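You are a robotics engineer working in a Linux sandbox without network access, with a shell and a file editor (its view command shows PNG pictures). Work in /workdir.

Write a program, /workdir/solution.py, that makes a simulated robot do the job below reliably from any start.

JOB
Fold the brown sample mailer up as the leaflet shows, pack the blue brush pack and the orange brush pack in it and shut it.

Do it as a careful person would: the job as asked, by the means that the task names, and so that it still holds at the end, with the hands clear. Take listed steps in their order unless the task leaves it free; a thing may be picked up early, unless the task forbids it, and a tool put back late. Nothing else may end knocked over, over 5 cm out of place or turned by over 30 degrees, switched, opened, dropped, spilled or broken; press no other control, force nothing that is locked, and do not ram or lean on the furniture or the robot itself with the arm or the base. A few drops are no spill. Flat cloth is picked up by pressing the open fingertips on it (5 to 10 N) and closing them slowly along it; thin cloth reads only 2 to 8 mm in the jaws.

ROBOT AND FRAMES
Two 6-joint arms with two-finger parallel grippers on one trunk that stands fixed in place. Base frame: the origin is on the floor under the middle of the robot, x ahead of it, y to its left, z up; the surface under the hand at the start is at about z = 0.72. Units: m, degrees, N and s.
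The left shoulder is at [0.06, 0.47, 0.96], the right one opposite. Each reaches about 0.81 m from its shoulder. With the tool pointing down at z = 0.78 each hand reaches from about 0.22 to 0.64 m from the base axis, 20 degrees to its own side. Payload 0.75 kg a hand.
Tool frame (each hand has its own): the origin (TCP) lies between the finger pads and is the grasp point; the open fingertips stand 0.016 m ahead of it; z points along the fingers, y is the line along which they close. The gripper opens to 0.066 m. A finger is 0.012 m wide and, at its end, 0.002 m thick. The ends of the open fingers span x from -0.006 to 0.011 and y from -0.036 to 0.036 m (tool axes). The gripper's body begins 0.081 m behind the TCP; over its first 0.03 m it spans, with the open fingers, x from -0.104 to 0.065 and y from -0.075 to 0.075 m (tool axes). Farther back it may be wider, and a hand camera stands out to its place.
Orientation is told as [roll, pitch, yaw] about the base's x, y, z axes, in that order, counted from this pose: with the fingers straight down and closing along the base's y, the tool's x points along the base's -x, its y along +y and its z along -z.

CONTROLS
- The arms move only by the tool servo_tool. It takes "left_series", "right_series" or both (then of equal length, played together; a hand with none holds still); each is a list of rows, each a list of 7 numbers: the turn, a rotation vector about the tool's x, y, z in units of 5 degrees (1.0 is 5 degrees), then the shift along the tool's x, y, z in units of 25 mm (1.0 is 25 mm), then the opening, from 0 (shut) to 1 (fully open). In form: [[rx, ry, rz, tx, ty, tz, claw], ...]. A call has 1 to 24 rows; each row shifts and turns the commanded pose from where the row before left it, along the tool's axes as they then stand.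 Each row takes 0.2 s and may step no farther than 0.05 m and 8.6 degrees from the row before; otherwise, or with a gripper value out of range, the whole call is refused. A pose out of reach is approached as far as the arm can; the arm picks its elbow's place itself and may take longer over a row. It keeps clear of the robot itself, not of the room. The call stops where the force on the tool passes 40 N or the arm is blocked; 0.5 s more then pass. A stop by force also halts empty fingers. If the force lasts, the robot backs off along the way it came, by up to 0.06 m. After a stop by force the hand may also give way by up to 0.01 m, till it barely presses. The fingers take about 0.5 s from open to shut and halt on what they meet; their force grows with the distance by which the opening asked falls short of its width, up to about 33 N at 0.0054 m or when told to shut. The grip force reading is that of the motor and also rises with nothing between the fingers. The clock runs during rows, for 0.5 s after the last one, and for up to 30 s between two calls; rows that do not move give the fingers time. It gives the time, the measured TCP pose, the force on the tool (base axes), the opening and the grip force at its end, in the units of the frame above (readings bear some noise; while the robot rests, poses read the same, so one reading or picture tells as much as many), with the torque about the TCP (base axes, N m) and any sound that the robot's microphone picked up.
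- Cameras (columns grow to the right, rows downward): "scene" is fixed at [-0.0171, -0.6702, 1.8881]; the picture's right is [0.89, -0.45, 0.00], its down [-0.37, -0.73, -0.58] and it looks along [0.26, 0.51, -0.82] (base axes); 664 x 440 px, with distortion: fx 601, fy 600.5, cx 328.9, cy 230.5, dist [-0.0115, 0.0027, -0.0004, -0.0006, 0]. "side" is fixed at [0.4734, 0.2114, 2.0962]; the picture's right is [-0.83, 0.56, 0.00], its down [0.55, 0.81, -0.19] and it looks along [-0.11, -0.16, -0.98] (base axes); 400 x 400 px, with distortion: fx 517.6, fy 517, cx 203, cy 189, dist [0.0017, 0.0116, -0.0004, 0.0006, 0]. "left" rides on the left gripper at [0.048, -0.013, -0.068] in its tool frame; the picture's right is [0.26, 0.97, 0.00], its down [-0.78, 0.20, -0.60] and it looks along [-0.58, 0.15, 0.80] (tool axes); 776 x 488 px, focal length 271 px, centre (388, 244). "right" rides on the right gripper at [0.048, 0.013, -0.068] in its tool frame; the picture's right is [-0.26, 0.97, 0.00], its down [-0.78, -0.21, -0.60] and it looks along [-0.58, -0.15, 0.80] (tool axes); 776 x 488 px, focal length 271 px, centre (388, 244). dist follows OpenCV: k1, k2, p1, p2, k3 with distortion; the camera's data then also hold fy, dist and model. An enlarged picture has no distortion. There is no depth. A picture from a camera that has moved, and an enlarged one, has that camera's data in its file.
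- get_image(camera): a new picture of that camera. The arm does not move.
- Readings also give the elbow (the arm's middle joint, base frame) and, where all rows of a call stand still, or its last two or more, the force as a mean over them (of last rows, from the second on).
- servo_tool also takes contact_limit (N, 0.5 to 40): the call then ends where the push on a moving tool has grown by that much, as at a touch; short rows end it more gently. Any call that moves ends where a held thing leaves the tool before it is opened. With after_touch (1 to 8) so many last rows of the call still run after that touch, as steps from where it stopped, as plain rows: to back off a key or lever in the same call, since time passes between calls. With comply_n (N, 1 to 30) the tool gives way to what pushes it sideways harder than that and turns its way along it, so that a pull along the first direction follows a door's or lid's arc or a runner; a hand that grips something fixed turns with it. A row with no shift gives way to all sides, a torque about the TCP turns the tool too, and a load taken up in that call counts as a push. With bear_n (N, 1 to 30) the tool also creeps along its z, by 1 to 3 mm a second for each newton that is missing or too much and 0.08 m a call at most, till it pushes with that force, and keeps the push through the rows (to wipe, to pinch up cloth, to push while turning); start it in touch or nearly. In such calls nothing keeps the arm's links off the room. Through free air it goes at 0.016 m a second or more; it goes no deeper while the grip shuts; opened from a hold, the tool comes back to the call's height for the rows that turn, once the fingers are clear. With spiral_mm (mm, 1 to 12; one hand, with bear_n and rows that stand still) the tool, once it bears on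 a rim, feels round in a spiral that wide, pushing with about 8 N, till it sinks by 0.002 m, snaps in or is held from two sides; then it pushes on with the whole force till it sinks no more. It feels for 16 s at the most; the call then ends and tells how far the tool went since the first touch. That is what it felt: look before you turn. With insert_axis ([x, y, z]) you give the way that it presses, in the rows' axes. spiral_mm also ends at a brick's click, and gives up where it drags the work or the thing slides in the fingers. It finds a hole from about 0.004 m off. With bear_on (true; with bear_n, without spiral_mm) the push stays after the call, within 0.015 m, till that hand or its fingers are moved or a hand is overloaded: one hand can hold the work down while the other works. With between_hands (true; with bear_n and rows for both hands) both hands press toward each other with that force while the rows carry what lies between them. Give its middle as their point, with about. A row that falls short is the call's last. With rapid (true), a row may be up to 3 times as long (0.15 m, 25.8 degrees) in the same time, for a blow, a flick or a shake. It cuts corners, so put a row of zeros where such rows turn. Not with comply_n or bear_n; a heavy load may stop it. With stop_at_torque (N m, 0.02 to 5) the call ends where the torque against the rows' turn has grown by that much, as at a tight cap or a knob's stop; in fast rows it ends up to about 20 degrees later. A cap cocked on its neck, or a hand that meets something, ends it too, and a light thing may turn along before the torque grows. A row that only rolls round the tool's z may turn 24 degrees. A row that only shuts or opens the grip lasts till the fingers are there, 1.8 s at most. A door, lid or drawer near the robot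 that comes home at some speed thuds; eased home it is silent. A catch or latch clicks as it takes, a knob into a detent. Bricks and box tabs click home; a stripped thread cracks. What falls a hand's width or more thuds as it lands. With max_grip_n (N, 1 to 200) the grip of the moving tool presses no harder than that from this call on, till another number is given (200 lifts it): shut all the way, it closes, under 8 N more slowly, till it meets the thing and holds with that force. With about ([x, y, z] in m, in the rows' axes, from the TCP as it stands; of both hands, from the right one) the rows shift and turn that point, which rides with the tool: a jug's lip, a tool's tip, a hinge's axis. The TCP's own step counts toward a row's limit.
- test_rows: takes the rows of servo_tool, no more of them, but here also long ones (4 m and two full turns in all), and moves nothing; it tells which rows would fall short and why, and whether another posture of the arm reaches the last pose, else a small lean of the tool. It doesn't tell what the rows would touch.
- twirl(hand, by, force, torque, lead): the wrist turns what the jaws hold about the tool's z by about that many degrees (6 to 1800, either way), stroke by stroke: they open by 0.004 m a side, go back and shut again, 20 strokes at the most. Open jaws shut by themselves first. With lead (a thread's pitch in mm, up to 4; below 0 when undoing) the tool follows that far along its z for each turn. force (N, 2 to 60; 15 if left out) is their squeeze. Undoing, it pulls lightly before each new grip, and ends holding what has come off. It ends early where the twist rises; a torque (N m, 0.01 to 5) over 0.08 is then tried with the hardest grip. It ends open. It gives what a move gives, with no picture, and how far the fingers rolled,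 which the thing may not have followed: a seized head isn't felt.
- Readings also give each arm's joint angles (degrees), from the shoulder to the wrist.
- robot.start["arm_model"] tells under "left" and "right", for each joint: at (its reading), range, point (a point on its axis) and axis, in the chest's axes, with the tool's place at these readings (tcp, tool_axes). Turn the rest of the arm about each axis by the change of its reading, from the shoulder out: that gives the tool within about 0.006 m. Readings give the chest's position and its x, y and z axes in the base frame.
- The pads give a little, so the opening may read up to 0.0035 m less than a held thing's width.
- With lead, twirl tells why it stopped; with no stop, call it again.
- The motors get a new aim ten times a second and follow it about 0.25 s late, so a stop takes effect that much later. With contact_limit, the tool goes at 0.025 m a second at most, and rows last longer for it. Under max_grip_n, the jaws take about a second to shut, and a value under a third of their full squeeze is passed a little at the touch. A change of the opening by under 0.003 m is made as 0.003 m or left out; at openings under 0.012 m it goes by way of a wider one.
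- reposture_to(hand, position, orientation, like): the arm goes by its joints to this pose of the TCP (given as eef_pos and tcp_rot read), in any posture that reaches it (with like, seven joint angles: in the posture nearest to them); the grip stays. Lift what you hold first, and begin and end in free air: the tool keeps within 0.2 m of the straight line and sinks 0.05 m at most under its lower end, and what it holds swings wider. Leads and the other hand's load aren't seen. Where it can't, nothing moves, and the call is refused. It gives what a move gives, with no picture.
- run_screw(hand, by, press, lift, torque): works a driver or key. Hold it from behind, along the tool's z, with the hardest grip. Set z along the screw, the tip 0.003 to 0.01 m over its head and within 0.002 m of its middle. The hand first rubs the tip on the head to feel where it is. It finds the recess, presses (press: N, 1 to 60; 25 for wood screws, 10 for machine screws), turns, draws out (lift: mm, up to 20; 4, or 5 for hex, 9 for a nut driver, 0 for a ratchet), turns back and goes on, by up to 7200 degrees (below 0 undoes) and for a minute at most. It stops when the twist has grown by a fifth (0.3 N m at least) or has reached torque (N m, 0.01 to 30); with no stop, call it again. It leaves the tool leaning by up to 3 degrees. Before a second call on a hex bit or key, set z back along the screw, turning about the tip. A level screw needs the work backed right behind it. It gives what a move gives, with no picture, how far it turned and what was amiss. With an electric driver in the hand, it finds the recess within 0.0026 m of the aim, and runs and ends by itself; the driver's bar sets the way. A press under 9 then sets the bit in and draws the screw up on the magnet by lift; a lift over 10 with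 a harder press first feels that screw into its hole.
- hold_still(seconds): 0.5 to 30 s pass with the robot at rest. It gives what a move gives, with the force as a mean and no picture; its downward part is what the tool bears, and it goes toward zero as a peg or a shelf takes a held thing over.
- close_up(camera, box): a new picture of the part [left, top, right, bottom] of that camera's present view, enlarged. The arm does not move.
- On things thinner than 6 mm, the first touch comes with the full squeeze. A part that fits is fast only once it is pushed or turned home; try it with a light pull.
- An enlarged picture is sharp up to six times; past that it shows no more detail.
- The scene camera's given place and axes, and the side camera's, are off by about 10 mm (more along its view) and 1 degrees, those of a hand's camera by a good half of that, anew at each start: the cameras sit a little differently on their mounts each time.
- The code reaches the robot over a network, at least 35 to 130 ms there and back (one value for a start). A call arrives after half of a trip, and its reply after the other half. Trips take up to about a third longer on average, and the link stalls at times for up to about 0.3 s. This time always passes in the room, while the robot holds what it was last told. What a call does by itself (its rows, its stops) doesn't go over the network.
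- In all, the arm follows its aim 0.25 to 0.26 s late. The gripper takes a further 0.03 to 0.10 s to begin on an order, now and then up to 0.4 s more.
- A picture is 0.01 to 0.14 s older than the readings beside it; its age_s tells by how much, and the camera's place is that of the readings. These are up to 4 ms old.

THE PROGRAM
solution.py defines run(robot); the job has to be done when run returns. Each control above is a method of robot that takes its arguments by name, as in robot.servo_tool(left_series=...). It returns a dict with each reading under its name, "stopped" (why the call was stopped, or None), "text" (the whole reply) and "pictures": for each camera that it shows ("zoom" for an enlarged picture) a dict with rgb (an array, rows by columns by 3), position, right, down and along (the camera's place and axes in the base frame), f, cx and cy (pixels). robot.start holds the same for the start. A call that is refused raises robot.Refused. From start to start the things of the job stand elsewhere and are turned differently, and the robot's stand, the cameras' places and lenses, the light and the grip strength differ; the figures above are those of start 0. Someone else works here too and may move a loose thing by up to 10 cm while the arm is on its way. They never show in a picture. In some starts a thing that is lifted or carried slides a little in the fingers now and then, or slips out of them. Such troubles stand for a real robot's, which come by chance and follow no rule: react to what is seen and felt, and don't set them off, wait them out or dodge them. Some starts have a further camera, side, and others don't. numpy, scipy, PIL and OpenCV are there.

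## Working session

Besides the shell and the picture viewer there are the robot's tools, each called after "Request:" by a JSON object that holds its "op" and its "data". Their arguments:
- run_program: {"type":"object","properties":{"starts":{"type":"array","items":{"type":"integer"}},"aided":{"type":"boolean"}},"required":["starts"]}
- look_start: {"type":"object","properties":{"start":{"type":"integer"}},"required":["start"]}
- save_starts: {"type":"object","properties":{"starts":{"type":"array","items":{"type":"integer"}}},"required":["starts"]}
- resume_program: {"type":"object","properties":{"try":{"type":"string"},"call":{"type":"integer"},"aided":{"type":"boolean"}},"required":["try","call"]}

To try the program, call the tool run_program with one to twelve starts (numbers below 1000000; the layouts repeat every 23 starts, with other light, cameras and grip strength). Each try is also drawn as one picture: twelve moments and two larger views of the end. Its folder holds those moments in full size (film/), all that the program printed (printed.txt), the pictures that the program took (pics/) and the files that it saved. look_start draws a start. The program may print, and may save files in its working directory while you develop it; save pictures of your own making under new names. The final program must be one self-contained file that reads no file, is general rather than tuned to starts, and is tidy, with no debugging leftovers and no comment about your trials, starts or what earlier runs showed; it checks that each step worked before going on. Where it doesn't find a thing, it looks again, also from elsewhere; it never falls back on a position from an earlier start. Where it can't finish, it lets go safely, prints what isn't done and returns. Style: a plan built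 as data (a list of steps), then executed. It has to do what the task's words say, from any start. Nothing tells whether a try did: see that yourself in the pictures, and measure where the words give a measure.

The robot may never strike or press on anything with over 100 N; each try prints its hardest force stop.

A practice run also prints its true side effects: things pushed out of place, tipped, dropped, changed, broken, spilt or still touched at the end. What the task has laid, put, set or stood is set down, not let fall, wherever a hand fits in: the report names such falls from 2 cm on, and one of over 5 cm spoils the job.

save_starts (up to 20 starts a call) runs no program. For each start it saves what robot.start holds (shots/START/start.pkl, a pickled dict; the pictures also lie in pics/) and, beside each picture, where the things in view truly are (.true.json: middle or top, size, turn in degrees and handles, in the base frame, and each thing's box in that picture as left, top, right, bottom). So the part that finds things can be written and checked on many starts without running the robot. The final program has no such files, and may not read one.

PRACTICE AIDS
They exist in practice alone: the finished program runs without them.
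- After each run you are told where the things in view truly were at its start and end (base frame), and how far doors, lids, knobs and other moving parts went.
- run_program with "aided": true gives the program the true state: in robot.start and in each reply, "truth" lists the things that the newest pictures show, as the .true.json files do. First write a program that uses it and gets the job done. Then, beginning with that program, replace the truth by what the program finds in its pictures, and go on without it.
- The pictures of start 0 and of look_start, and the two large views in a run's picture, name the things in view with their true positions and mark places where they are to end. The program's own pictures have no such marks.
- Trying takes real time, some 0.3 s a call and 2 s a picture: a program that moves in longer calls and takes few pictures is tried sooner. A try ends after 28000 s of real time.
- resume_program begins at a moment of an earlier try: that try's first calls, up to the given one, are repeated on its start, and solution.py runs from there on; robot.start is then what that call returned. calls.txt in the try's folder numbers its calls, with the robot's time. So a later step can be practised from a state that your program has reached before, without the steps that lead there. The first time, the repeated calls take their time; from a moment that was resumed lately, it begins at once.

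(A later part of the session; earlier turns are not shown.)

```bash
cd /workdir/dev; cat motion.py plan.py
```

```text
import re
SAG=np.array([0,0.2,0.13,0.3,0.3,0]); PLAY=np.array([0.19,0.45,0.1,0.22,0.27,0.22]); PLAY_LOAD=np.array([0,0.1,0.1,0,0,0])
KP=np.array([2.7,4.8,4.5,1.5,2.8,0.5])
MOUNT={'left':(np.array([0.0475,-0.0126,-0.0687]),ex([-0.5440,-0.4179,1.2643])),'right':(np.array([0.0475,0.0126,-0.0674]),ex([-0.4483,-0.5819,1.7593]))}
LOW,HIGH=np.array([-170,-100,25,-171,-101,-171]),np.array([170,67,170,170,123,171])
HANDS=('left','right'); SIDE={'left':1,'right':-1}; OTHER={'left':'right','right':'left'}; TABLE=0.72
OFFLINE=False
class Short(Exception): pass
def load(h,q,F):
    p,R,J=fk(h,q,True); p=p+R[:,2]*0.016
    return np.array([np.cross(ax,p-o)@F for o,ax in J])
def attitude(body,mount):
    z=-unit(body); x=-unit(mount-z*np.dot(mount,z)); return np.stack([x,np.cross(z,x),z],1)
class Arm:
    def __init__(s,h): s.h=h; s.cal=np.zeros(12); s.side=np.zeros(6); s.offset=np.array([0,0.15,-0.1,0,0,0]); s.bear=np.zeros(3); s.shots=[]; s.cast=None
    def read(s,r):
        h=s.h; s.rp,s.rR=np.array(r[h+'_eef_pos']),rpy2R(r[h+'_tcp_rot']); told=np.delete(r[h+'_joint angles'],2); s.q=ik(h,s.rp,s.rR,told[4]<0)
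        if abs(told[4])<6 or s.q is None or abs(s.q-told).max()>3: s.q=told
        s.width=r[h+'_grip_width']*1000; s.force=np.array(r[h+'_wrist_force']); s.torque=np.array(r[h+'_wrist_torque']); s.grip=r[h+'_gripper_force']
    @property
    def pose(s): return fk(s.h,s.q+s.cal[:6])
    def camera(s,q=None):
        p,R=fk(s.h,(s.q if q is None else q)+s.cal[:6]); return R@ex(s.cal[6:9])@MOUNT[s.h][1],p+R@(MOUNT[s.h][0]+s.cal[9:12])
    def joints(s,p,R,near):
        """the joint angles for a pose that lie nearest to others"""
        Q=[q-s.cal[:6] for q in (ik(s.h,p,R,flip) for flip in (False,True)) if q is not None]
        if not Q: raise Short('%s out of reach'%s.h)
        q=min(Q,key=lambda q:np.abs(q-near).sum())
        if (q<LOW).any() or (q>HIGH).any(): raise Short('%s joint limit %s'%(s.h,q.round()))
        return q
    def between(s,start,end,u):
        """joint angles on the straight way between two poses; a nearly straight wrist turns evenly instead"""
        (p,R,_,q),(p1,R1,_,q1)=start,end; even=q+(q1-q)*u; p=p+(p1-p)*u
        if q[4]*q1[4]>0 and min(abs(q[4]),abs(q1[4]))>15 and abs(q1-q)[3]<60: return s.joints(p,R@ex(rv(R.T@R1)*u),even)
        for _ in range(2):
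            at,_,J=fk(s.h,even+s.cal[:6],True); even[:3]+=np.degrees(np.linalg.lstsq(np.array([np.cross(ax,at-o) for o,ax in J[:3]]).T,p-at,rcond=0.05)[0])
        return even
    def order(s,q):
        g=gravity(s.h,q); return q-SAG*g-s.offset+(PLAY+PLAY_LOAD*abs(g))*s.side+load(s.h,q,s.bear)/KP
class Rig:
    def __init__(s,robot):
        s.r=robot; s.arm={h:Arm(h) for h in HANDS}; s.T={}; s.n=0; s.take(robot.start)
        for a in s.arm.values(): a.claw=min(66,a.width); a.goal=a.pose; a.qg=a.q.copy(); a.cmd=(a.rp,a.rR); a.qc=a.q.copy()
    def take(s,r):
        s.last=r
        for a in s.arm.values(): a.read(r)
        s.upd(r); odd(r)
    def swing(s,h,q,depth=0):
        """go straight to these joint angles"""
        a=s.arm[h]; a.side=np.clip(a.side+(q-a.q)/0.5,-1,1); a.bear=np.zeros(3)
        try: s.aim(h,a.order(q))
        except s.r.Refused as why:
            print('   refused',why)
            if depth>1: raise Short(str(why))
            s.swing(h,(a.q+q)/2,depth+1); s.swing(h,q,depth+1)
        a.goal=fk(h,q+a.cal[:6]); a.qg=q
    def aim(s,h,q):
        a=s.arm[h]; p,R=fk(h,q); s.take(s.r.reposture_to(hand=h,position=p.tolist(),orientation=R2rpy(R).tolist(),like=[*q[:2],0,*q[2:]])); a.cmd=p,R; a.qc=q
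    def send(s,orders,rest=2,resume=True,**kw):
        """orders: hand -> list of (joint order, opening), all of one length"""
        hands=list(orders); steps=list(zip(*orders.values())); steps+=steps[-1:]*rest; slipped=False
        while steps:
            ser={h:[] for h in hands}; owner=[]; cmd={h:s.arm[h].cmd for h in hands}
            for i,step in enumerate(steps):
                ends={h:fk(h,q) for h,(q,_) in zip(hands,step)}
                n=int(1+max(max(np.linalg.norm(p-cmd[h][0])/0.046,np.linalg.norm(rv(cmd[h][1].T@R))/0.143) for h,(p,R) in ends.items()))
                if len(owner)+n>24: break
                for h,(q,c) in zip(hands,step):
                    (p,R),(p1,R1)=cmd[h],ends[h]; turn=rv(R.T@R1)/n
                    for k in range(n):
                        ser[h].append(np.round([*np.degrees(turn)/5,*R.T@(p1-p)/n/0.025,np.clip(c/66,0,1)],7).tolist()); R=R@ex(turn)
                cmd=ends; owner+=[i]*n
            before={h:(a.rp,a.rR) for h,a in s.arm.items() if h not in hands}
            s.take(s.r.servo_tool(**{h+'_series':v for h,v in ser.items()},**kw)); why=s.last['stopped']; done=owner[-1]
            if why:
                row=re.search(r'row (\d+)',why); done=owner[min(int(row[1]),len(owner))-1] if row else done
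            for h,(q,c) in zip(hands,steps[done]): a=s.arm[h]; a.cmd=cmd[h]; a.claw=c; a.qc=q
            if why and 'held thing left' in why:
                slipped=True; steps=steps[done:]*resume
                for h,pose in before.items(): a=s.arm[h]; a.cmd=pose; s.send({h:[(a.qc,a.claw)]},rest=0)
                for h in hands: s.aim(h,s.arm[h].qc)
            elif why or 'out of reach' in s.last['text']: raise Short(why)
            else: steps=steps[done+1:]
        return slipped
    def move(s,step=0.01,ang=4,free=False,soft=0.1,kw={},**paths):
        tracks={h:[] for h in paths}; at={h:(*s.arm[h].goal,s.arm[h].claw,s.arm[h].qg) for h in paths}
        for i in range(max(map(len,paths.values()))):
            to={h:w[min(i,len(w)-1)] for h,w in paths.items()}; to={h:(*w[:3],s.arm[h].joints(*w[:2],w[3] if len(w)>3 else at[h][3])) for h,w in to.items()}
            n=int(1+max(max(np.linalg.norm(p1-p)/step,np.degrees(np.linalg.norm(rv(R.T@R1)))/ang,abs(c1-c)/2000/step,abs(q1-q).max()/10) for (p,R,c,q),(p1,R1,c1,q1) in zip(at.values(),to.values())))
            for h in paths:
                tracks[h]+=[(s.arm[h].between(at[h],to[h],u),at[h][2]+(to[h][2]-at[h][2])*u) for u in np.arange(1,n+1)/n]
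            at=to
        orders={h:[] for h in paths}
        for h in paths:
            a=s.arm[h]; was=a.qg if a.bear.any() else a.q; a.goal=at[h][:2]; a.qg=at[h][3]
            for q,c in tracks[h]:
                a.side=np.clip(a.side+(q-was)/soft,-1,1); was=q; orders[h].append((a.order(q),c))
        s.send(orders,**kw)
        if free:
            for h in paths: a=s.arm[h]; a.offset+=0.3*np.clip(a.q-a.qg,-0.4,0.4)*(abs(a.side)>0.99)
    def here(s,h,shift=(0,0,0),back=0,width=None):
        a=s.arm[h]; p,R=a.goal; return p+(s.M@shift-R[:,2]*back)/1000,R,a.claw if width is None else width
    def settle(s,*hands,tol=0.001,tries=4):
        for _ in range(tries):
            todo={h:[s.here(h)] for h in hands if np.linalg.norm(s.arm[h].pose[0]-s.arm[h].goal[0])>tol}
            if not todo: break
            s.move(free=True,**todo)
    def press(s,tries=5,**forces):
        """lean on what the fingertips meet, with about this force (base axes)"""
        for _ in range(tries):
            orders={}; was={h:s.arm[h].pose[0] for h in forces}
            for h,F in forces.items():
                a=s.arm[h]; a.bear=np.array(F,float); a.side=np.clip(load(h,a.q,a.bear)/0.4,-1,1); orders[h]=[(a.order(a.q),a.claw)]
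            s.send(orders)
            for h in list(forces):
                a=s.arm[h]; a.goal=a.pose; a.qg=a.q.copy()
                if (a.pose[0]-was[h])@unit(forces[h])<0.0006: del forces[h]
            if not forces: break
    def ease(s,h,bear,width,rows=6,share=0.5,**kw):
        """gently take the weight off fingertips that stand on something"""
        a=s.arm[h]; a.goal=a.pose; a.qg=a.q.copy(); a.bear=np.array(bear,float); a.side=share*np.clip(load(h,a.q,UPWARD*5)/0.4,-1,1); dq=a.order(a.q)-a.qc
        s.send({h:[(a.qc+dq*k/rows,width) for k in range(1,rows+1)]},**kw)
    def finger(s,h,way):
        """where the tip of the finger on that side is (mm, mailer frame)"""
        a=s.arm[h]; p,R=a.pose; return (p+R@[0.004,np.sign(R[:,1]@s.M@way)*a.width/2000,0.016]-s.c)@s.M*1000
    def jaws(s,h,width,force=200): a=s.arm[h]; s.send({h:[(a.qc,width)]},max_grip_n=force)
    def wait(s,t): s.take(s.r.hold_still(seconds=t))
    def tip(s,P,body,mount,width=0,finger=None):
        R=s.M@attitude(body,np.array(mount,float)); side=0 if finger is None else np.sign(R[:,1]@s.M@finger)
        return s.c+(s.M@P-R@[4,side*width/2,16])/1000,R,width
    def on(s,panel,angles,P,body,mount,width=0,finger=None):
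        Rs,ts=panel_frames(angles); R,t=Rs[NAMES.index(panel)],ts[NAMES.index(panel)]
        return s.tip(R@P+t*1000,R@body,R@mount,width,None if finger is None else R@finger)
    # ---- development aids
    def upd(s,r):
        for t in r.get('truth') or []: s.T[t['name'].replace('brown sample mailer','').strip()]=t
    def look(s):
        m=s.T['']; g=getattr(s,'gauge',np.zeros(3)); s.M=ex([0,0,np.radians(m['yaw']+90+g[2])]); s.c=np.array([*(m['centre'][:2]+g[:2]),TABLE])
        s.ang={k:s.T[v]['now'] if v in s.T else 0 for k,v in LONG.items()}
    def keep(s,view,cam):
        s.n+=1; pickle.dump(dict(call=s.r.n,cam=cam,f=view.f,centre=view.centre,R=view.R,p=view.p,T=dict(s.T),tag=s.tag,wanted=getattr(s,'wanted',()),gauge=getattr(s,'gauge',None),arms={h:dict(q=a.q,cal=a.cal,width=a.width,cast=a.cast) for h,a in s.arm.items()},pose=pose_of(s) if hasattr(s,'c') else None,ang=dict(s.ang)),open('k%03d.pkl'%s.r.n,'wb'))
    def compare(s):
        m=s.T['']; s.gauge=np.r_[(s.c-m['centre'])[:2],(np.degrees(rv(s.M)[2])-m['yaw']-90+180)%360-180]; print('   vs truth',((s.c-m['centre'])[:2]*1000).round(1),round((np.degrees(rv(s.M)[2])-m['yaw']-90+180)%360-180,1),*[(a.cal*np.repeat([1,1,57.3,1000],3)).round(1) for a in s.arm.values()])
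    def tipnow(s,h):
        a=s.arm[h]; p,R=a.pose; return ((p+R@np.array([0.004,0,0.016])-s.c)@s.M*1000).round(0).astype(int)
    def st(s,h): a=s.arm[h]; return '%s%s F%s w%.0f'%(h[0],s.tipnow(h),(a.force@s.M).round(0).astype(int),a.width)
    def angles(s):
        m=s.T['']; A={k:s.T[v]['now'] for k,v in LONG.items() if v in s.T}; old=getattr(s,'told',{}); ch={k:v for k,v in A.items() if abs(v-old.get(k,0))>0.9}; s.told={**old,**ch}
        return ' '.join('%s=%.0f'%kv for kv in ch.items())+' |m %s %.0f t%d'%(((np.array(m['centre'])+getattr(s,'gauge',np.zeros(3))*[1,1,0]-s.c)@s.M*1000).round().astype(int)[:2],(m['yaw']+90-np.degrees(rv(s.M)[2])+180)%360-180,m['tilt'])
    def note(s,tag,*hands,**view):
        print(tag,*[s.st(h) for h in hands],s.angles(),s.r.report() if OFFLINE else '')
        if view and OFFLINE: s.r.view(tag,**view)
    def shot(s,tag,cam='scene',half=0.2,at=(0,0,60)):
        if OFFLINE: return
        if cam in('scene','side'):
            s.r.start['pictures']=s.r.start.get('pictures') or {}
            if cam not in s.r.start['pictures']: s.r.start['pictures'][cam]=s.r.get_image(camera=cam)['pictures'][cam]
            r=zoom_at(s.r,cam,s.c+s.M@at/1000,half)
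        else: r=s.r.get_image(camera=cam)
        s.upd(r); pic=r['pictures'].get('zoom') or r['pictures'][cam]; s.n+=1
        Image.fromarray(pic['rgb']).save('v%02d_%s_%s.png'%(s.n,tag,cam))
        pickle.dump(dict(pic={k:v for k,v in pic.items() if k!='rgb'},T=s.T,cam=cam,q={h:a.q for h,a in s.arm.items()},cal={h:a.cal for h,a in s.arm.items()},w={h:a.width for h,a in s.arm.items()},c=s.c,M=s.M),open('v%02d_%s_%s.pkl'%(s.n,tag,cam),'wb'))
LONG={'front':'front wall','back':'back wall','lid':'lid','tuck':'tuck flap'}
for n,s in (('L','left'),('R','right')):
    for k,v in dict(fear='front ear',bear='back ear',wing='lid wing',outer='outer wall',top='wall top',inner='inner wall').items(): LONG[k+n]=s+' '+v
sin=lambda a:np.sin(np.radians(a)); cos=lambda a:np.cos(np.radians(a))
UPWARD=np.array([0,0,1.])
from scipy.ndimage import distance_transform_edt
from scipy.spatial import cKDTree
import os
OUTSIDE=np.array([distance_transform_edt(m==0) for m in MASKS],np.float32)
def edges(*spans,step=14):
    G=np.stack(np.meshgrid(*[np.linspace(a,b,max(2,int((b-a)/step)+1)) for a,b in spans],indexing='ij'),-1); k=np.zeros(G.shape[:3],int)
    k[[0,-1]]+=1; k[:,[0,-1]]+=1; k[:,:,[0,-1]]+=1; return G[k>=2]
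def hand_points(h,width=0):
    y=-13*SIDE[h]; P=[edges((-30,30),(-76,76),(-100,-70)),edges((-104,-30),(-24,24),(-135,-81)),edges((30,66),(y-14,y+14),(-95,-72)),edges((-30,30),(-40,40),(-280,-130),step=30)]
    for t in np.arange(78,21,-8):
        x0,x1,y=[np.interp(t,[0,20,56,66],v) for v in ((-1,-9,-24,-28),(9,16,30,34),(2,10.6,26,26))]; P.insert(0,[(x,s*(y+width/2),16-t) for x in (x0,4,x1) for s in (1,-1)])
    return np.vstack(P)
def clearance(P,angles,pushed=(),nearest=24,spare=5):
    """how far sets of points (mm, mailer frame) keep from the raised panels, and how deep they reach through the pushed one"""
    Rs,ts=panel_frames(angles); d=P[...,2].copy(); through=np.zeros(len(P))
    for n,R,t,out in zip(NAMES,Rs,ts*1000,OUTSIDE):
        if R[2,2]>0.99 and t[2]<8 and n not in pushed: continue
        q=(P-t)@R; u=q[...,:2]+[130,240]; c=np.clip(u,0,[419,479]); beside=out[c[...,0].astype(int),c[...,1].astype(int)]+np.abs(u-c).sum(-1)
        if n in pushed: through=np.maximum(through,np.where((beside<2)&(q[...,2]<12),q[...,2]+2,0).max(1))
        else:
            d=np.minimum(d,np.hypot(beside,q[...,2])+np.where(np.arange(P.shape[1])<nearest,spare,0))
            depth=np.where(beside<1,q[...,2],0)[:,nearest:]; through=np.maximum(through,np.minimum(depth.max(1),-depth.min(1)))
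    return d.min(-1),np.maximum(through,0)
def ikv(h,p,R,flip):
    sg=SIDE[h]; w=p-HAND*R[:,:,2]-[.06,.47*sg,.96]
    az=np.arctan2(w[:,1],w[:,0]); r=np.hypot(w[:,0],w[:,1]); c=(r*r+w[:,2]**2-UP*UP-FORE*FORE)/(2*UP*FORE); e=np.arccos(np.clip(c,-1,1)); a=np.arctan2(r,w[:,2])-np.arctan2(FORE*np.sin(e),UP+FORE*np.cos(e))
    Q=Rot.from_euler('ZY',np.stack([az,a+e],1)).as_matrix().transpose(0,2,1)@R
    q6=np.arccos(np.clip(Q[:,2,2],-1,1)); q5=np.arctan2(Q[:,1,2],Q[:,0,2]); q7=np.arctan2(Q[:,2,1],-Q[:,2,0])
    if flip: q5,q6,q7=q5-np.sign(q5)*np.pi,-q6,q7-np.sign(q7)*np.pi
    return np.degrees(np.stack([-sg*az,a,e,-sg*q5,q6,-q7*sg],1))+[0,-BEND,BEND,0,0,0]
def room(b,h,p,R):
    """joint angles for poses, in both postures of the wrist, and how many degrees they have to spare"""
    q=np.vstack([ikv(h,p,R,flip) for flip in (False,True)])-b.arm[h].cal[:6]; p,R=fkv(h,q)[:2]; B=p[:,None]+BODY@R.transpose(0,2,1)
    return q,np.minimum.reduce([(q-LOW).min(1),(HIGH-q).min(1),600*np.maximum(B[...,0]-0.179,B[...,2]-0.855).min(1)])
def room_near(b,h,p,R,near):
    """the same, in whichever posture lies nearer to given joint angles"""
    q,spare=room(b,h,p,R); own=np.arange(len(q)); other=np.roll(own,len(p)); k=np.where(np.abs(q-near).sum(1)<np.abs(q[other]-near).sum(1),own,other)
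    return q[k],spare[k]
def tilted(t,az): return ex(np.radians(t)*np.array([-sin(az),cos(az),0]))
ATTITUDES=np.array([tilted(t,az)@attitude(UPWARD,np.array([cos(r),sin(r),0])) for t in range(0,66,8) for az in np.linspace(0,360,int(30*sin(t))+1,endpoint=False) for r in range(0,360,20)])
def steer(b,h,stations,keep=600,rigid=False,holding=False):
    """for each station (poses, opening, angles, pushed panel, dislike) pick the pose that keeps the hand clear and the joints free"""
    p,R=b.arm[OTHER[h]].goal; other=cKDTree(((p-b.c)*1000+hand_points(OTHER[h],b.arm[OTHER[h]].claw)@R.T)@b.M); trail=[]
    for p,R,width,angles,pushed,dislike in stations:
        q,spare=room(b,h,p,R)
        if len(trail) in (0,len(stations)-1) and not holding: spare=np.minimum(spare,room_near(b,h,p+UPWARD*0.07-R[:,:,2]*0.035,R,q)[1])
        q,spare,i=q[spare>0],spare[spare>0],np.nonzero(spare>0)[0]%len(p)
        if not len(i): raise Short('no way for the %s hand'%h)
        each,k=np.unique(i,return_inverse=True); P=((p[each,None]-b.c)*1000+hand_points(h,width)@R[each].transpose(0,2,1))@b.M; gap,through=clearance(P,{**b.ang,**angles},pushed)
        apart=other.query(P[:,::3],distance_upper_bound=60)[0].min(1)
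        cost=(np.maximum(14-gap,0)/3)**2+(through/2)**2+(np.maximum(14-P[:,24:,2].min(1),0)/1.2)**2+(np.maximum(30-apart,0)/4)**2
        cost=cost[k]+(np.maximum(12-spare,0)/4)**2+(dislike+np.zeros(len(p)))[i]
        if trail:
            links=total[:,None]+(((last[:,None]-q[None]).astype(np.float32)/20)**2).sum(-1)+1e3*(faced.reshape(-1,9)@R[i].reshape(-1,9).T<1+2*cos(50))+1e4*rigid*(trail[-1][0][:,None]!=i)
            came=links.argmin(0); cost=cost+links.min(0)
        else: came=i*0; cost=cost+(((b.arm[h].qg-q)/(3 if holding else 150))**2).sum(-1)
        best=np.argsort(cost)[:keep]; total,last,faced=cost[best],q[best],R[i[best]]; trail.append((i[best],came[best],last,gap[k][best]))
    j=0; way=[]; gaps=[]
    for (i,came,q,gap),st in zip(trail[::-1],stations[::-1]): way.insert(0,(st[0][i[j]],st[1][i[j]],st[2],q[j])); gaps.insert(0,int(gap[j])); j=came[j]
    b.cost=total[0]
    if not getattr(b,'quiet',0): print('   steer %.0f'%total[0],gaps,*['(%.0f,%.0f,%.0f)'%(np.degrees(np.arccos(-R[2,2])),np.degrees(np.arctan2(-R[1,2],-R[0,2])),np.degrees(np.arctan2(-R[1,0],-R[0,0]))) for R in [b.M.T@w[1] for w in way[::3]]])
    if os.environ.get('Q'): print(np.array([w[3] for w in way]).round().astype(int))
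    return way
def poke(b,P,angles,pushed,dislike=0):
    """a station for the shut fingertips at P, in any attitude"""
    R=b.M@ATTITUDES; return b.c+(b.M@P-R@[4,0,16])/1000,R,0,angles,pushed,dislike
def point(panel,angles,P):
    Rs,ts=panel_frames(angles); i=NAMES.index(panel); return Rs[i]@P+ts[i]*1000
def leaned(b,P,body,across,width,angles,pushed=(),most=40,dislike=0,scale=25,pivot=0,step=8):
    """a station for the finger on the side 'across' at P; the hand may lean about the line along which it closes"""
    across=unit(across); leans=np.arange(-most,most+1,step); side=np.cross(body,across); turns=[ex(across*np.radians(t)) for t in leans]
    ws=[b.tip(P-pivot*side*(side@turn@body),turn@body,turn@side*m,width,across) for turn in turns for m in (1,-1)]
    return np.array([w[0] for w in ws]),np.array([w[1] for w in ws]),width,angles,pushed,np.repeat((leans/scale)**2,2)+dislike
def carried(b,station,route):
    """the stations that one becomes as the mailer follows a route"""
    p,R=station[:2]
    return [(c+(p-b.c)@b.M@M.T,M@b.M.T@R,0,dict.fromkeys(HINGES,0),(),0) for M,c in map(turned,route)]
```

```bash
cd /workdir/dev; cat steps.py x6.py x7.py rem.py
```

```text
HOME={'left':np.array([5,-15,105.]),'right':np.array([30,-5,95.])}
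def radial(h,p): return unit([p[0]-0.06,p[1]-0.47*SIDE[h],0])
def home(b,*hands):
    for h in hands: travel(b,h,np.r_[HOME[h],b.arm[h].qg[3:]])
BODY=np.array([(x,y,-70) for x in (-30,30) for y in (-76,76)]+[(-104,y,-85) for y in (-24,24)]+[(66,y,-72) for y in (-27,27)]+[(x,y,-130) for x in (-35,35) for y in (-40,40)])/1000
def approach(b,rise=90,back=0,**goals):
    for h,(p,R,width,q) in goals.items(): travel(b,h,b.arm[h].joints(p-R[:,2]*back/1000+UPWARD*rise/1000,R,q),width)
    b.move(step=0.02,free=True,**{h:[(w[0]-w[1][:,2]*back/1000,w[1],w[2])]*(back>0)+[w] for h,w in goals.items()})
def leave(b,*hands,rise=90,back=0):
    for h in hands: b.arm[h].bear=np.zeros(3)
    b.move(step=0.02,**{h:[b.here(h,back=back)]*(back>0)+[b.here(h,(0,0,rise),back)] for h in hands})
def outline(angles,below=0.035):
    Rs,ts=panel_frames(angles); P=np.einsum('nij,nj->ni',Rs[S_PANEL],S_POINT)+ts[S_PANEL]
    return P[(S_HINGE<0)&(P[:,2]<below),:2]
def pose_of(b): return np.array([*b.c[:2],rv(b.M)[2]])
def set_pose(b,pose): b.c=np.array([*pose[:2],TABLE]); b.M=ex([0,0,pose[2]])
def tray_gap(b,P):
    q=(P-b.tray[:2])@ex([0,0,b.tray[2]])[:2,:2]
    return np.linalg.norm(np.maximum(abs(q)-[0.085,0.095],0),axis=1).min()
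def find_place(b,P,best,scale,front=0.1,suits=lambda pose:True):
    """the clear place for an outline that is nearest to the best one, and a way there"""
    start=pose_of(b); floor=np.array(PANELS['floor'][3])/1000; gap=min(0.015,tray_gap(b,placed(P,start))-0.002)
    grid=np.stack(np.meshgrid(np.arange(0.29,0.47,0.005),np.arange(-0.04,0.36,0.01),np.arange(-40,21,2)),-1).reshape(-1,3)
    for goal in grid[np.argsort((((grid-best)/scale)**2).sum(1))]*[1,1,np.pi/180]:
        Q=placed(P,goal)
        if min(Q[:,0].min(),goal[0]-front*np.cos(goal[2]))>0.178 and Q[:,0].max()<b.span[1]+0.003 and placed(floor,goal)[:,0].min()>b.span[0]-0.015 and tray_gap(b,Q)>0.016 and tray_gap(b,placed(P*0.5,goal))>0 and suits(goal): break
    else: raise Short('no place for the mailer')
    for y in np.arange(goal[1],0.4,0.01):
        via=np.array([goal[0],y,goal[2]])
        if all(tray_gap(b,placed(P,start+(via-start)*u))>gap for u in np.linspace(0,1,15)): break
    return [p+(q-p)*u for p,q in ((start,via),(via,goal)) for u in np.arange(1,7)/6 if np.abs(q-p).max()>1e-3]
def carry(b,h,way):
    p,R=b.arm[h].goal; p,R=(p-b.c)@b.M,b.M.T@R; turns=[ex([0,0,w[2]]) for w in way]
    b.norec=True
    if way: b.move(step=0.015,ang=3,**{h:[(np.array([*w[:2],TABLE])+M@p,M@R,0) for w,M in zip(way,turns)]}); set_pose(b,way[-1])
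    b.norec=False; b.note('carried to %s'%(pose_of(b)*[1,1,57.3]).round(3),h)
def note_room(b):
    x=placed(outline({}),pose_of(b))[:,0]; b.span=x.min(),x.max()+0.008; b.leaflet=x.max()+0.015,b.c[1]
def survey(b):
    b.ang=dict.fromkeys(HINGES,0); b.tray=np.array([0.45,-0.18,0])
    for h in HANDS: b.swing(h,np.r_[HOME[h],0,90,45]); b.jaws(h,66)
    if OFFLINE: b.look(); t=b.T['black sample tray']; b.tray=np.array([*t['centre'][:2],np.radians(t['yaw'])]); return note_room(b)
    view=scene_view(b); pose,match,share=locate(view,view.brown,OUTLINES,TABLE,(0.39,0.19),0.18,np.radians(np.arange(-60,61,3)),0.006)
    print('scene',pose*[1,1,57.3],match,share); set_pose(b,pose); note_room(b); b.places=[pose]
    for h in HANDS: gather(b,h,7); note_room(b); home(b,h); b.compare()
    b.tray=np.array([*(np.array(b.T['blue brush pack']['centre'])+b.T['orange brush pack']['centre'])[:2]/2,np.radians(b.T['blue brush pack']['yaw']-90)])
def recalibrate(b):
    if OFFLINE: return home(b,*HANDS)
    b.places.append(pose_of(b)); home(b,'left')
    for h in HANDS[::-1]: gather(b,h,5); home(b,h); b.compare()
def hold(b,force,rise=90,**goals):
    approach(b,rise,**goals); b.settle(*goals,tol=0.002)
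    b.move(step=0.003,**{h:[b.here(h,(0,0,-4))] for h in goals}); b.press(**{h:(0,0,-force) for h in goals})
def astride(b,hinge,out,r,a,w,z=0,most=8):
    """a station with one fingertip behind a hinge and the hand rolled away from the panel"""
    hinge,out=np.array([*hinge,0.]),np.array([*out,0.])
    return leaned(b,hinge+out*r+UPWARD*(2.7+2*sin(max(a,0))+z),UPWARD*cos(a)-out*sin(a),-out*cos(a)-UPWARD*sin(a),w,dict.fromkeys(('front','fearL','fearR'),0),most=most,scale=8)
def unbite(b,h):
    a=b.arm[h]; a.goal=a.pose; a.qg=a.q.copy(); a.bear=np.zeros(3); a.claw=max(0,a.width-2)
    b.move(**{h:[b.here(h,(0,0,2)),b.here(h,(0,0,5)),b.here(h,(0,0,9),0,min(66,a.claw+9)),b.here(h,(0,0,14),8,66),b.here(h,(0,0,18),22,66)]}); b.note('let go',h)
def lever(b,h,hinge,out,length,top=48,most=8):
    """stand one fingertip behind a flat panel's hinge, squeeze its free edge with the other and roll the hand"""
    r=-2.5; wide=length+4-r; lean=-np.degrees(2.5/wide); at=lambda *v:astride(b,hinge,out,r,*v,most=most)
    way=steer(b,h,[at(lean,wide,5),at(lean,wide,-0.5)]+[at(a,length-r-1) for a in np.linspace(0,top,5)[1:]],rigid=True)
    approach(b,rise=60,**{h:way[0]}); b.settle(h); b.move(step=0.002,**{h:way[1:2]})
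    b.press(tries=1,**{h:(0,0,-20)}); b.note('pressed',h); b.jaws(h,0,18); b.note('bite',h)
    b.move(step=0.004,ang=2,kw={'resume':False},**{h:[(p,R,0,q) for p,R,_,q in way[2:]]}); b.note('rolled',h); b.wait(2); unbite(b,h)
def crimp(b,h,hinge,out,length,route,top=40,most=8):
    """close the jaws astride a lifted panel till it stands pinched between them"""
    a=b.arm[h]; r=-2; rolls=np.linspace(0,top,5); wide=min(66,length*cos(b.ang['front'])+10)
    way=steer(b,h,[astride(b,hinge,out,r,0,wide,z,most) for z in (35,5)]+[astride(b,hinge,out,r,t,wide,0,most) for t in rolls]+carried(b,astride(b,hinge,out,r,0,0,0,most),route[2::3])+carried(b,astride(b,hinge,out,r,42,0,0,most),route[-1:]),rigid=True)
    approach(b,rise=40,**{h:way[0]}); b.move(free=True,**{h:way[1:2]}); b.settle(h); b.move(step=0.002,**{h:way[2:3]}); b.press(tries=1,**{h:(0,0,-8)}); b.note('pressed',h)
    def opened(w,width): p,R=w[:2]; return p-R[:,1]*np.sign(R[:,1]@b.M@[*out,0])*(wide-width)/2000,R,width
    for w in way[2:7]:
        while True:
            was=a.width; b.move(step=0.004,ang=3,kw={'resume':False,'max_grip_n':25},**{h:[opened(w,max(0,was-9))]}); b.note('crimp',h)
            if a.width<6: b.jaws(h,0,30); b.move(**{h:[opened(way[2],0)]}); return True
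            if a.width>was-3: break
    b.wait(2); unbite(b,h); return False
def nudge(b,h,far):
    """push the flat blank away from the robot by its thumb notch"""
    at=lambda X,z:leaned(b,np.array([X,0,z]),np.array([sin(24),0,cos(24)]),np.array([0,1.,0]),0,{},most=8)
    way=steer(b,h,[at(-115,8),at(-115,1),at(-109+far,1)],rigid=True)
    approach(b,rise=60,**{h:way[0]}); b.settle(h,tol=0.002); b.move(step=0.003,**{h:way[1:2]}); b.press(tries=1,**{h:(0,0,-3)}); b.note('down',h)
    b.move(step=0.004,**{h:[b.here(h,(6+far,0,0))]}); b.note('nudged',h); b.move(**{h:[b.here(h,(-3,0,4))]}); leave(b,h,rise=60); b.c=b.c+b.M[:,0]*far/1000; look(b,h,views=1)
def front_wall(b):
    h='left'; Y=-42 if pose_of(b)[2]>0 else 42; notch=(-51.5,0),(-1,0)
    for attempt in range(3):
        lack=max(0.181-(p[:,None]+BODY@R.transpose(0,2,1))[...,0].min(1).max() for p,R,*_ in (astride(b,*notch,-2.5,-2.5,60),astride(b,(-51.5,Y),(-1,0),-2,0,66)))
        if lack>0: nudge(b,h,min(1000*lack+4,18))
    b.span=b.span[0],max(b.span[1],placed(outline({}),pose_of(b))[:,0].max()); route=lambda:find_place(b,outline({'front':85}),(0.335,0.18,-2),(0.02,0.03,4),0.145)
    for attempt in range(6):
        if b.ang['front']<14: lever(b,h,*notch,53.5,most=16)
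        elif crimp(b,h,(-51.5,Y),(-1,0),62.4,route(),most=8): break
        leave(b,h,rise=50); look(b,h,'front',views=1)
    else: raise Short('front wall')
    b.note('pinched',h,az=90,el=10); b.arm[h].bear=np.array([0,0,-1.])
    carry(b,h,route()); b.arm[h].bear=np.array([0,0,-6.])
    b.c=b.c+b.M[:,0]*(b.finger(h,(1,0,0))[0]+50.2)/1000
    way=steer(b,h,[astride(b,(-51.5,Y),(-1,0),*v) for v in ((-2,0,3),(-2,0,50),(-4,0,56,6),(-19,0,66,6),(-19,0,66),(-19,0,40),(-19,10,26),(-19,26,21),(-19,44,11))],holding=True)
    b.move(**{h:way[:2]}); b.arm[h].bear=np.zeros(3); b.move(step=0.006,**{h:way[2:5]}); b.press(tries=1,**{h:(0,0,-10)})
    b.move(step=0.006,ang=3,kw={'max_grip_n':28},**{h:way[5:]}); b.note('over',h,az=90,el=10); b.wait(4)
    b.move(**{h:way[:4:-1]}); b.arm[h].bear=np.zeros(3); b.note('off',h)
    leave(b,h,rise=110); look(b,h,'front'); assert b.ang['front']>65
def back_wall(b):
    name='back'; e=1; ear='bearL'; h='left'; out=(e,0,0); under=(0,0,-1)
    hold(b,12,right=b.tip((20,-203,9),(0.2,-0.55,0.8),(0,1,0))+(np.array([50,40,90,0,60,0]),))
    lever(b,h,(80,90),(0,1),48,44); leave(b,h,rise=100)
    fork=lambda a,d,z,up,w=66,th=0:b.on(ear,{name:th,ear:a},(e*97,90+d,z),(e*sin(15),cos(15)*cos(up),cos(15)*sin(up)),out,w,under)
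    look(b,h,ear,views=1); w=fork(15,68,-9,28); approach(b,**{h:w+(ik(h,*w[:2],True),)}); b.settle(h); b.note('before',h)
    b.move(step=0.006,**{h:[fork(18,36,-6,26),fork(32,34,-3,14),fork(46,30,-1.5,0),fork(46,16,-1.5,0),fork(46,16,-1.5,0,14)]})
    b.jaws(h,0,28); b.note('ear gripped',h)
    b.arm[h].bear=np.array([0,0,-2.])
    roll=lambda th:b.on(ear,{name:th,ear:np.interp(th,[0,45,85],[46,33,0])},(e*97,106,0),(e*sin(15),cos(15),0),out)
    b.move(**{h:[roll(th) for th in np.linspace(0,104,15)[1:]]}); b.note('roll',h)
    b.wait(2); b.move(**{h:[roll(th) for th in (90,80,70,60)]}); b.arm[h].bear=np.zeros(3); b.jaws(h,40); b.note('rest',h)
    b.look()
    deep=lambda th,y=81,w=0:b.on(name,{name:th},(e*105,y,0),(e*sin(25),cos(25),0),out,w)
    th=b.ang[name]; b.move(**{h:[deep(th,110,40),deep(th,81,40)]}); b.jaws(h,0); b.note('wall gripped',h); b.arm[h].bear=np.array([0,0,-2.])
    b.move(**{h:[deep(t) for t in np.linspace(th,120,9)[1:]]}); b.note('roll',h,az=90,el=30)
    def push(th,r,u):
        lag=u*(th-112); n=np.array([-e*sin(lag),0,-cos(lag)]); rad=np.array([e*cos(lag),0,-sin(lag)])
        return b.on(name,{name:th},(e*(51.5+r),81,-1.35),rad*sin(25+5*u)+np.array([0,cos(25),0])+n*0.15*u,rad,3+u*47,under)
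    b.move(step=0.003,**{h:[push(122,53,0.5),push(124,52,1)]}); b.note('open',h,az=90,el=5)
    b.move(step=0.004,**{h:[push(130,49,1),push(136,47,1),push(141,46,1)]}); b.note('push',h)
    b.press(**{h:b.M@[-4,0,-11]}); b.note('pressed',h,az=90,el=5); b.wait(4); b.arm[h].bear=np.zeros(3)
    back=lambda th:b.on(name,{name:th},(e*98,81,-1.35),(e*sin(25),cos(25),-0.1),out,50,under)
    b.arm[h].claw=55; b.move(**{h:[w[:2]+(55,) for w in (push(126,46,1),back(112),back(100),back(88),back(75))]}); b.note('off',h)
    leave(b,h,back=80); leave(b,'right'); b.note('done',h,az=200); home(b,'right'); look(b,h,'back','lid','front'); assert b.ang['back']>70
def front_grip(b,h,angle,width,most=44):
    """a station for holding the front wall near its end"""
    s=SIDE[h]; leans=[(t,m) for t in range(4,most+1,8) for m in (s,-s)]; P=point('front',{'front':angle},(-95.5,s*56,0)); a=max(angle,84)
    ws=[b.tip(P,(-cos(t)*cos(a),s*sin(t),cos(t)*sin(a)),(0,m,0),width) for t,m in leans]
    return np.array([w[0] for w in ws]),np.array([w[1] for w in ws]),width,{'front':0},(),np.array([((t-18)/10)**2+4*(m!=s) for t,m in leans])
def tipped(b,station):
    """what a station becomes when the mailer is tipped up about its back edge"""
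    p,R=station[:2]; edge=b.c+b.M@[0.0515,0,0]; turn=ex(b.M[:,1]*np.radians(18))
    return edge+(p-edge)@turn.T,turn@R
def reaches(b,h,stations,pose,spare=4):
    """whether one of the stations' poses serves at all of them with the mailer at this place"""
    return np.min([room(b,h,*carried(b,st,[pose])[0][:2])[1] for st in stations],axis=0).max()>spare
def take_front(b,h,route=()):
    """hold the mailer by its front wall"""
    grip=front_grip(b,h,88,0); end=route[-1] if route else pose_of(b)
    way=steer(b,h,[front_grip(b,h,b.ang['front'],30),grip]+carried(b,grip,route[2::3])+carried(b,tipped(b,grip),[end]),rigid=True)
    approach(b,rise=60,back=30,**{h:way[0]}); b.jaws(h,0); b.note('front gripped',h)
    b.arm[h].bear=np.array([0,0,-2.]); b.move(**{h:way[1:2]})
def bear_down(b,h,force=10): b.arm[h].bear=np.array([0,0,-force]); b.move(**{h:[b.here(h)]})
def let_go(b,h): b.arm[h].bear=np.zeros(3); b.move(**{h:[b.here(h,width=30)]}); leave(b,h,back=40,rise=80); home(b,h)
def shift(b,h,best,scale):
    grips={g:[front_grip(b,g,74,30,36),front_grip(b,g,88,0,36)] for g in HANDS}
    route=find_place(b,outline(b.ang),best,scale,0.14,lambda pose:all(reaches(b,g,v+[tipped(b,v[1])],pose) for g,v in grips.items())); take_front(b,h,route); carry(b,h,route); bear_down(b,h); look(b,OTHER[h],'back','bear'+OTHER[h][0].upper(),views=1)
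def to_place3(b): shift(b,'left',(0.345,0.12,0),(0.03,0.03,8))
def ear(b,h,name):
    s=SIDE[h]; e=1 if name=='back' else -1; panel=name[0]+'ear'+h[0].upper(); start=b.ang[panel]
    def at(a,gap=0,rise=0):
        A={name:np.interp(a,[0,60],[b.ang[name],88]),panel:a}
        return poke(b,point(panel,A,(e*74,s*129,-4.5-gap))+UPWARD*rise,A,[panel])
    way=steer(b,h,[poke(b,np.array([e*80,s*158,48]),{},[panel]),at(start,12,4)]+[at(a) for a in np.linspace(start,157,9)]+[at(a) for a in (130,105,86)]+[at(86,14,4),poke(b,np.array([e*15,s*140,55]),{panel:86},[panel])])
    approach(b,rise=60,**{h:way[0]}); b.note('start',h)
    b.move(step=0.012,ang=6,**{h:way[1:11]}); b.note('ear in',h,az=90*s,el=50,half=0.17); b.wait(4)
    b.move(step=0.02,ang=7,**{h:way[11:]}); leave(b,h,rise=55); b.note('ear done',h); look(b,h,panel,name)
def swap(b,h): let_go(b,OTHER[h]); look(b,h,'front',views=1); take_front(b,h); bear_down(b,h); look(b,OTHER[h],'back',views=1)
def chain(h): return [k+h[0].upper() for k in ('outer','top','inner')]
def on_flap(h,r,*angles,X=6): return point(chain(h)[2],dict(zip(chain(h),angles)),(X,SIDE[h]*r,-1.35))
def flap_finger(b,h,which,P,up,w,most=32):
    s=SIDE[h]; return leaned(b,np.array(P,float),np.array([0,s*cos(up),sin(up)]),which*np.array([0,-s*sin(up),cos(up)]),w,dict.fromkeys(chain(h),0),most=most)
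def raise_wall(b,h):
    s=SIDE[h]; g=OTHER[h]; finger=lambda *v:flap_finger(b,h,-1,*v)
    enter=[finger((-24,s*y,z),45,66,16) for y,z in ((241,13),(208,11))]
    rise=[finger(on_flap(h,r,*A),up,66) for r,A,up in ((172,(12,1,1),42),(168,(30,2,1),38),(170,(50,3,2),32),(174,(72,4,3),28),(180,(90,9,6),26))]
    away=[finger((6,s*y,z),up,66) for y,z,up in ((150,68,26),(215,60,30),(240,75,34))]
    way=steer(b,h,enter+rise+away)
    p,R=b.arm[g].goal; edge=b.c+b.M@[0.0515,0,0]; turn=ex(b.M[:,1]*np.radians(18))
    b.arm[g].bear=np.zeros(3); b.move(**{g:[(edge+turn@(p-edge),turn@R,0)]})
    approach(b,rise=50,back=10,**{h:way[0]}); b.note('before',h)
    b.move(step=0.008,**{h:way[1:2]}); b.note('in',h)
    b.arm[g].bear=np.array([0,0,-10.]); b.move(**{g:[(p,R,0)]})
    b.move(step=0.008,**{h:way[2:7]}); b.note('up',h); b.wait(2); b.move(step=0.016,**{h:way[7:]}); leave(b,h,rise=70); b.note('raised',h); look(b,h,chain(h)[0],views=1)
def square(b,h):
    """push the back wall upright by the lid's wing and let it come back slowly, so that its ears lie low"""
    s=SIDE[h]; wing='wing'+h[0].upper(); start=b.ang['back']
    def at(a,gap=0,out=0): return poke(b,point(wing,{'back':a},(176,s*(124+out),-3-gap)),{'back':a},[wing])
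    way=steer(b,h,[at(start,22,25),at(start,14),at(88),at(98),at(88),at(78),at(78,10,25)],rigid=True)
    approach(b,rise=40,back=20,**{h:way[0]}); b.move(**{h:way[1:2]}); b.move(step=0.008,**{h:way[2:4]}); b.note('pushed',h,az=90,el=10); b.wait(1)
    b.move(step=0.003,**{h:way[4:6]}); b.move(**{h:way[6:]}); b.note('squared',h); leave(b,h,rise=40,back=20); b.look()
def roll_wall(b,h):
    s=SIDE[h]; X=4; n=h[0].upper(); finger=lambda *v:flap_finger(b,h,*v); on=lambda *v:on_flap(h,*v,X=X); angles={**dict.fromkeys(chain(h),0),'fear'+n:0,'bear'+n:0,'back':b.ang['back']}
    def jaws(low,lean,width):
        return leaned(b,np.array([X,s*(94.6-min(0,lean)*0.2),low]),np.array([0,s*sin(lean),cos(lean)]),np.array([0,s*cos(lean),-sin(lean)]),width,angles,most=36,step=4,pivot=20)
    def pinch(T,d,low):
        top=min(90,0.8*T); y,z=(on(163+d,90,top,T-top)-[0,s*94.6,low])[1:]; return jaws(low,np.degrees(np.arctan2(z,-s*y)),np.hypot(y,z))
    again=[finger(-1,(X,s*252,31),36,32),finger(1,(X,s*205,58),36,32)]+[finger(1,on(r,*A),up,w) for r,A,up,w in ((192,(48,3,2),32,36),(192,(70,6,4),27,42),(192,(88,12,8),22,46))]
    roll=[pinch(*w) for w in ((45,30,52),(68,31,50),(90,32,44),(105,34,41),(120,37,37),(135,41,31),(148,46,26))]+[jaws(21,-6,w) for w in (28,20,14,8)]
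    way=steer(b,h,again+roll)
    approach(b,rise=70,back=10,**{h:way[0]}); b.note('before',h)
    for i,k in ((1,6),(6,8),(8,10),(10,12),(12,13),(13,14),(14,15),(15,16)):
        b.move(step=0.008,kw={'max_grip_n':200},**{h:way[i:k]}); b.note('roll%d'%k,h,az=180,el=3,at=(0,s*80,60),half=0.16)
    b.shot('rolled',h); b.jaws(h,12); b.note('eased',h)
    b.jaws(h,0,10); b.note('pinched',h); b.move(step=0.003,**{h:[b.here(h,(0,0,-8))]}); b.note('down',h)
def off_wall(b,h): b.jaws(h,26); leave(b,h,back=50,rise=50); b.note('side done',h,az=200); look(b,h,*chain(h))
STEPS=[(survey,),(front_wall,),(back_wall,),(to_place3,),(ear,'right','back'),(ear,'right','front'),(swap,'right'),(ear,'left','back'),(ear,'left','front'),(raise_wall,'left'),(square,'left'),(roll_wall,'left'),(off_wall,'left')]
def fine(b,tag,h):
    n=h[0].upper(); print('   ',tag,b.st(h),*['%s=%.1f'%(k,b.T[LONG[k]]['now']) for k in ('front','back','fear'+n,'bear'+n,'outer'+n,'top'+n,'inner'+n)],'g%.0f'%b.arm[h].grip,b.r.report() if OFFLINE else '')
def roll_wall(b,h):
    s=SIDE[h]; X=4; n=h[0].upper(); finger=lambda *v:flap_finger(b,h,*v); on=lambda *v:on_flap(h,*v,X=X); angles={**dict.fromkeys(chain(h),0),'fear'+n:0,'bear'+n:0,'back':b.ang['back']}
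    def jaws(low,lean,width):
        return leaned(b,np.array([X,s*(94.6-min(0,lean)*0.2),low]),np.array([0,s*sin(lean),cos(lean)]),np.array([0,s*cos(lean),-sin(lean)]),width,angles,most=36,step=4,pivot=20)
    def pinch(T,d,low):
        top=min(90,0.8*T); y,z=(on(163+d,90,top,T-top)-[0,s*94.6,low])[1:]; return jaws(low,np.degrees(np.arctan2(z,-s*y)),np.hypot(y,z))
    again=[finger(-1,(X,s*252,31),36,32),finger(1,(X,s*205,58),36,32)]+[finger(1,on(r,*A),up,w) for r,A,up,w in ((192,(48,3,2),32,36),(192,(70,6,4),27,42),(192,(88,12,8),22,46))]
    roll=[pinch(*w) for w in ((45,30,52),(68,31,50),(90,32,44),(105,34,41),(120,37,37),(135,41,31),(148,46,26))]+[jaws(21,-6,w) for w in (28,20,14,8)]
    way=steer(b,h,again+roll)
    approach(b,rise=70,back=10,**{h:way[0]}); b.note('before',h)
    for i,k in ((1,4),(4,5),(5,6),(6,8),(8,10),(10,13),(13,14),(14,15),(15,16)):
        b.move(step=0.008,kw={'max_grip_n':200},**{h:way[i:k]}); fine(b,'roll%d'%k,h)
    b.jaws(h,12); fine(b,'eased',h)
def wring(b,h):
    s=SIDE[h]; a=b.arm[h]; p,R=a.goal; out=b.M[:,1]*s; y=R[:,1]*np.sign(R[:,1]@out); pivot=p+(y*4-R[:,2]*14)/1000
    def at(t):
        turn=ex(b.M[:,0]*s*np.radians(t)); return pivot+turn@(p-pivot-y*(30*sin(max(t-6,0)))/2000),turn@R,0
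    b.jaws(h,0,18)
    for t in (8,14,20): b.move(step=0.004,ang=3,**{h:[at(t)]}); fine(b,'wring%d'%t,h)
    b.jaws(h,24); fine(b,'eased',h); b.jaws(h,36); fine(b,'open',h); b.move(**{h:[(p,R,36)]})
def wipe_ear(b,g):
    s=SIDE[g]; n=g[0].upper(); let_go(b,g); b.look(); fine(b,'free',OTHER[g])
    at=lambda back,ear,w,up=0:leaned(b,point('bear'+n,{'back':back,'bear'+n:ear},(80+up,s*122,0))+[0,s*w/2,0],UPWARD,np.array([0,s,0.]),w,{'fear'+n:0,'bear'+n:0},most=40,step=4)
    way=steer(b,g,[at(b.ang['back'],84,26,30),at(b.ang['back'],84,26),at(b.ang['back'],88,2),at(96,88,2)],rigid=True)
    approach(b,rise=50,**{g:way[0]}); b.move(**{g:way[1:3]}); b.jaws(g,0); b.note('ear pinched',g); b.arm[g].bear=np.array([0,0,-6.])
    b.move(step=0.003,**{g:[way[3][:2]+(0,)]}); b.note('wiped',g); fine(b,'wiped',OTHER[g])
def dither(b,h):
    for w in (12,16,0,20): b.jaws(h,w); fine(b,'jaws%d'%w,h)
STEPS[10:]=[(roll_wall,'left'),(wring,'left'),(wipe_ear,'right'),(wring,'left'),(dither,'left'),(off_wall,'left')]
exec(open('/workdir/dev/x6.py').read()) if OFFLINE else None
def decay(b,h,times=(0.5,2,3,5,10,15)):
    t0=b.last['clock']; out=[]
    for t in (0,)+tuple(times):
        if t: b.wait(t); b.move(**{h:[b.here(h)]})
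        out.append('%.0f:%.1f/%.1f'%(b.last['clock']-t0,b.T[LONG['back']]['now'],b.T.get('lid',{'now':0})['now']))
    print('   decay',*out)
def lean(b,h,total,times):
    s=SIDE[h]; b.look(); start=b.ang['back']+b.ang['lid']
    def at(a,gap=0,out=0): A={'back':min(a-b.ang['lid'],91),'lid':max(a-91,b.ang['lid'])}; return poke(b,point('lid',A,(208,s*(68+out),-3-gap)),A,['lid','tuck','wing'+h[0].upper()])
    way=steer(b,h,[at(start,22,25),at(start,14),at(90),at(total),at(90),at(80),at(80,10,25)],rigid=True)
    approach(b,rise=40,back=20,**{h:way[0]}); b.move(**{h:way[1:2]}); b.move(step=0.008,**{h:way[2:4]}); b.note('pushed',h,az=90,el=10); b.wait(2)
    b.move(step=0.004,**{h:way[4:6]}); decay(b,h,times); b.move(**{h:way[6:]}); leave(b,h,rise=40,back=20); b.look()
STEPS[9:]=[(ear,'left','back'),(ear,'left','front'),(raise_wall,'left'),(lean,'left',108,(1,)),(roll_wall,'left'),(wring,'left'),(off_wall,'left')]
class Counted:
    def __init__(s,r,n): s.__dict__.update(r=r,n=n)
    def __getattr__(s,k):
        v=getattr(s.r,k)
        if k in('start','Refused'): return v
        def f(**kw): s.n+=1; return v(**kw)
        return f
def run(robot):
    import base64,traceback,sys,time
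    real=sys.stdout; sys.stdout=open('log.txt','w',buffering=1)
    try: run2(robot)
    finally: sys.stdout=real
def run2(robot):
    import base64,traceback,time
    t0=time.time()
    r=Counted(robot,0); b=Rig(r)
    if STATE:
        n,d,arms=pickle.loads(base64.b64decode(STATE)); r.n=n; b.__dict__.update(d)
        for h in HANDS: b.arm[h].__dict__.update(arms[h])
        b.take(robot.start)
    try:
        for i in range(FROM,min(TO,len(STEPS))):
            st=STEPS[i]; b.tag=i; print('==',i,st[0].__name__,*st[1:],b.last['clock'],r.n,'real %.0f'%(time.time()-t0)); st[0](b,*st[1:])
            pickle.dump((r.n,{k:v for k,v in b.__dict__.items() if k not in('r','arm','last')},{h:b.arm[h].__dict__ for h in HANDS}),open('st%d.pkl'%(i+1),'wb'))
    except Exception as e:
        print(type(e).__name__,e,[(f.name,f.lineno) for f in traceback.extract_tb(e.__traceback__)][1:])
        if hasattr(b,'c'): b.note('fail',*HANDS)
    print('end',b.last['clock'],r.n,'real %.0f'%(time.time()-t0))
```

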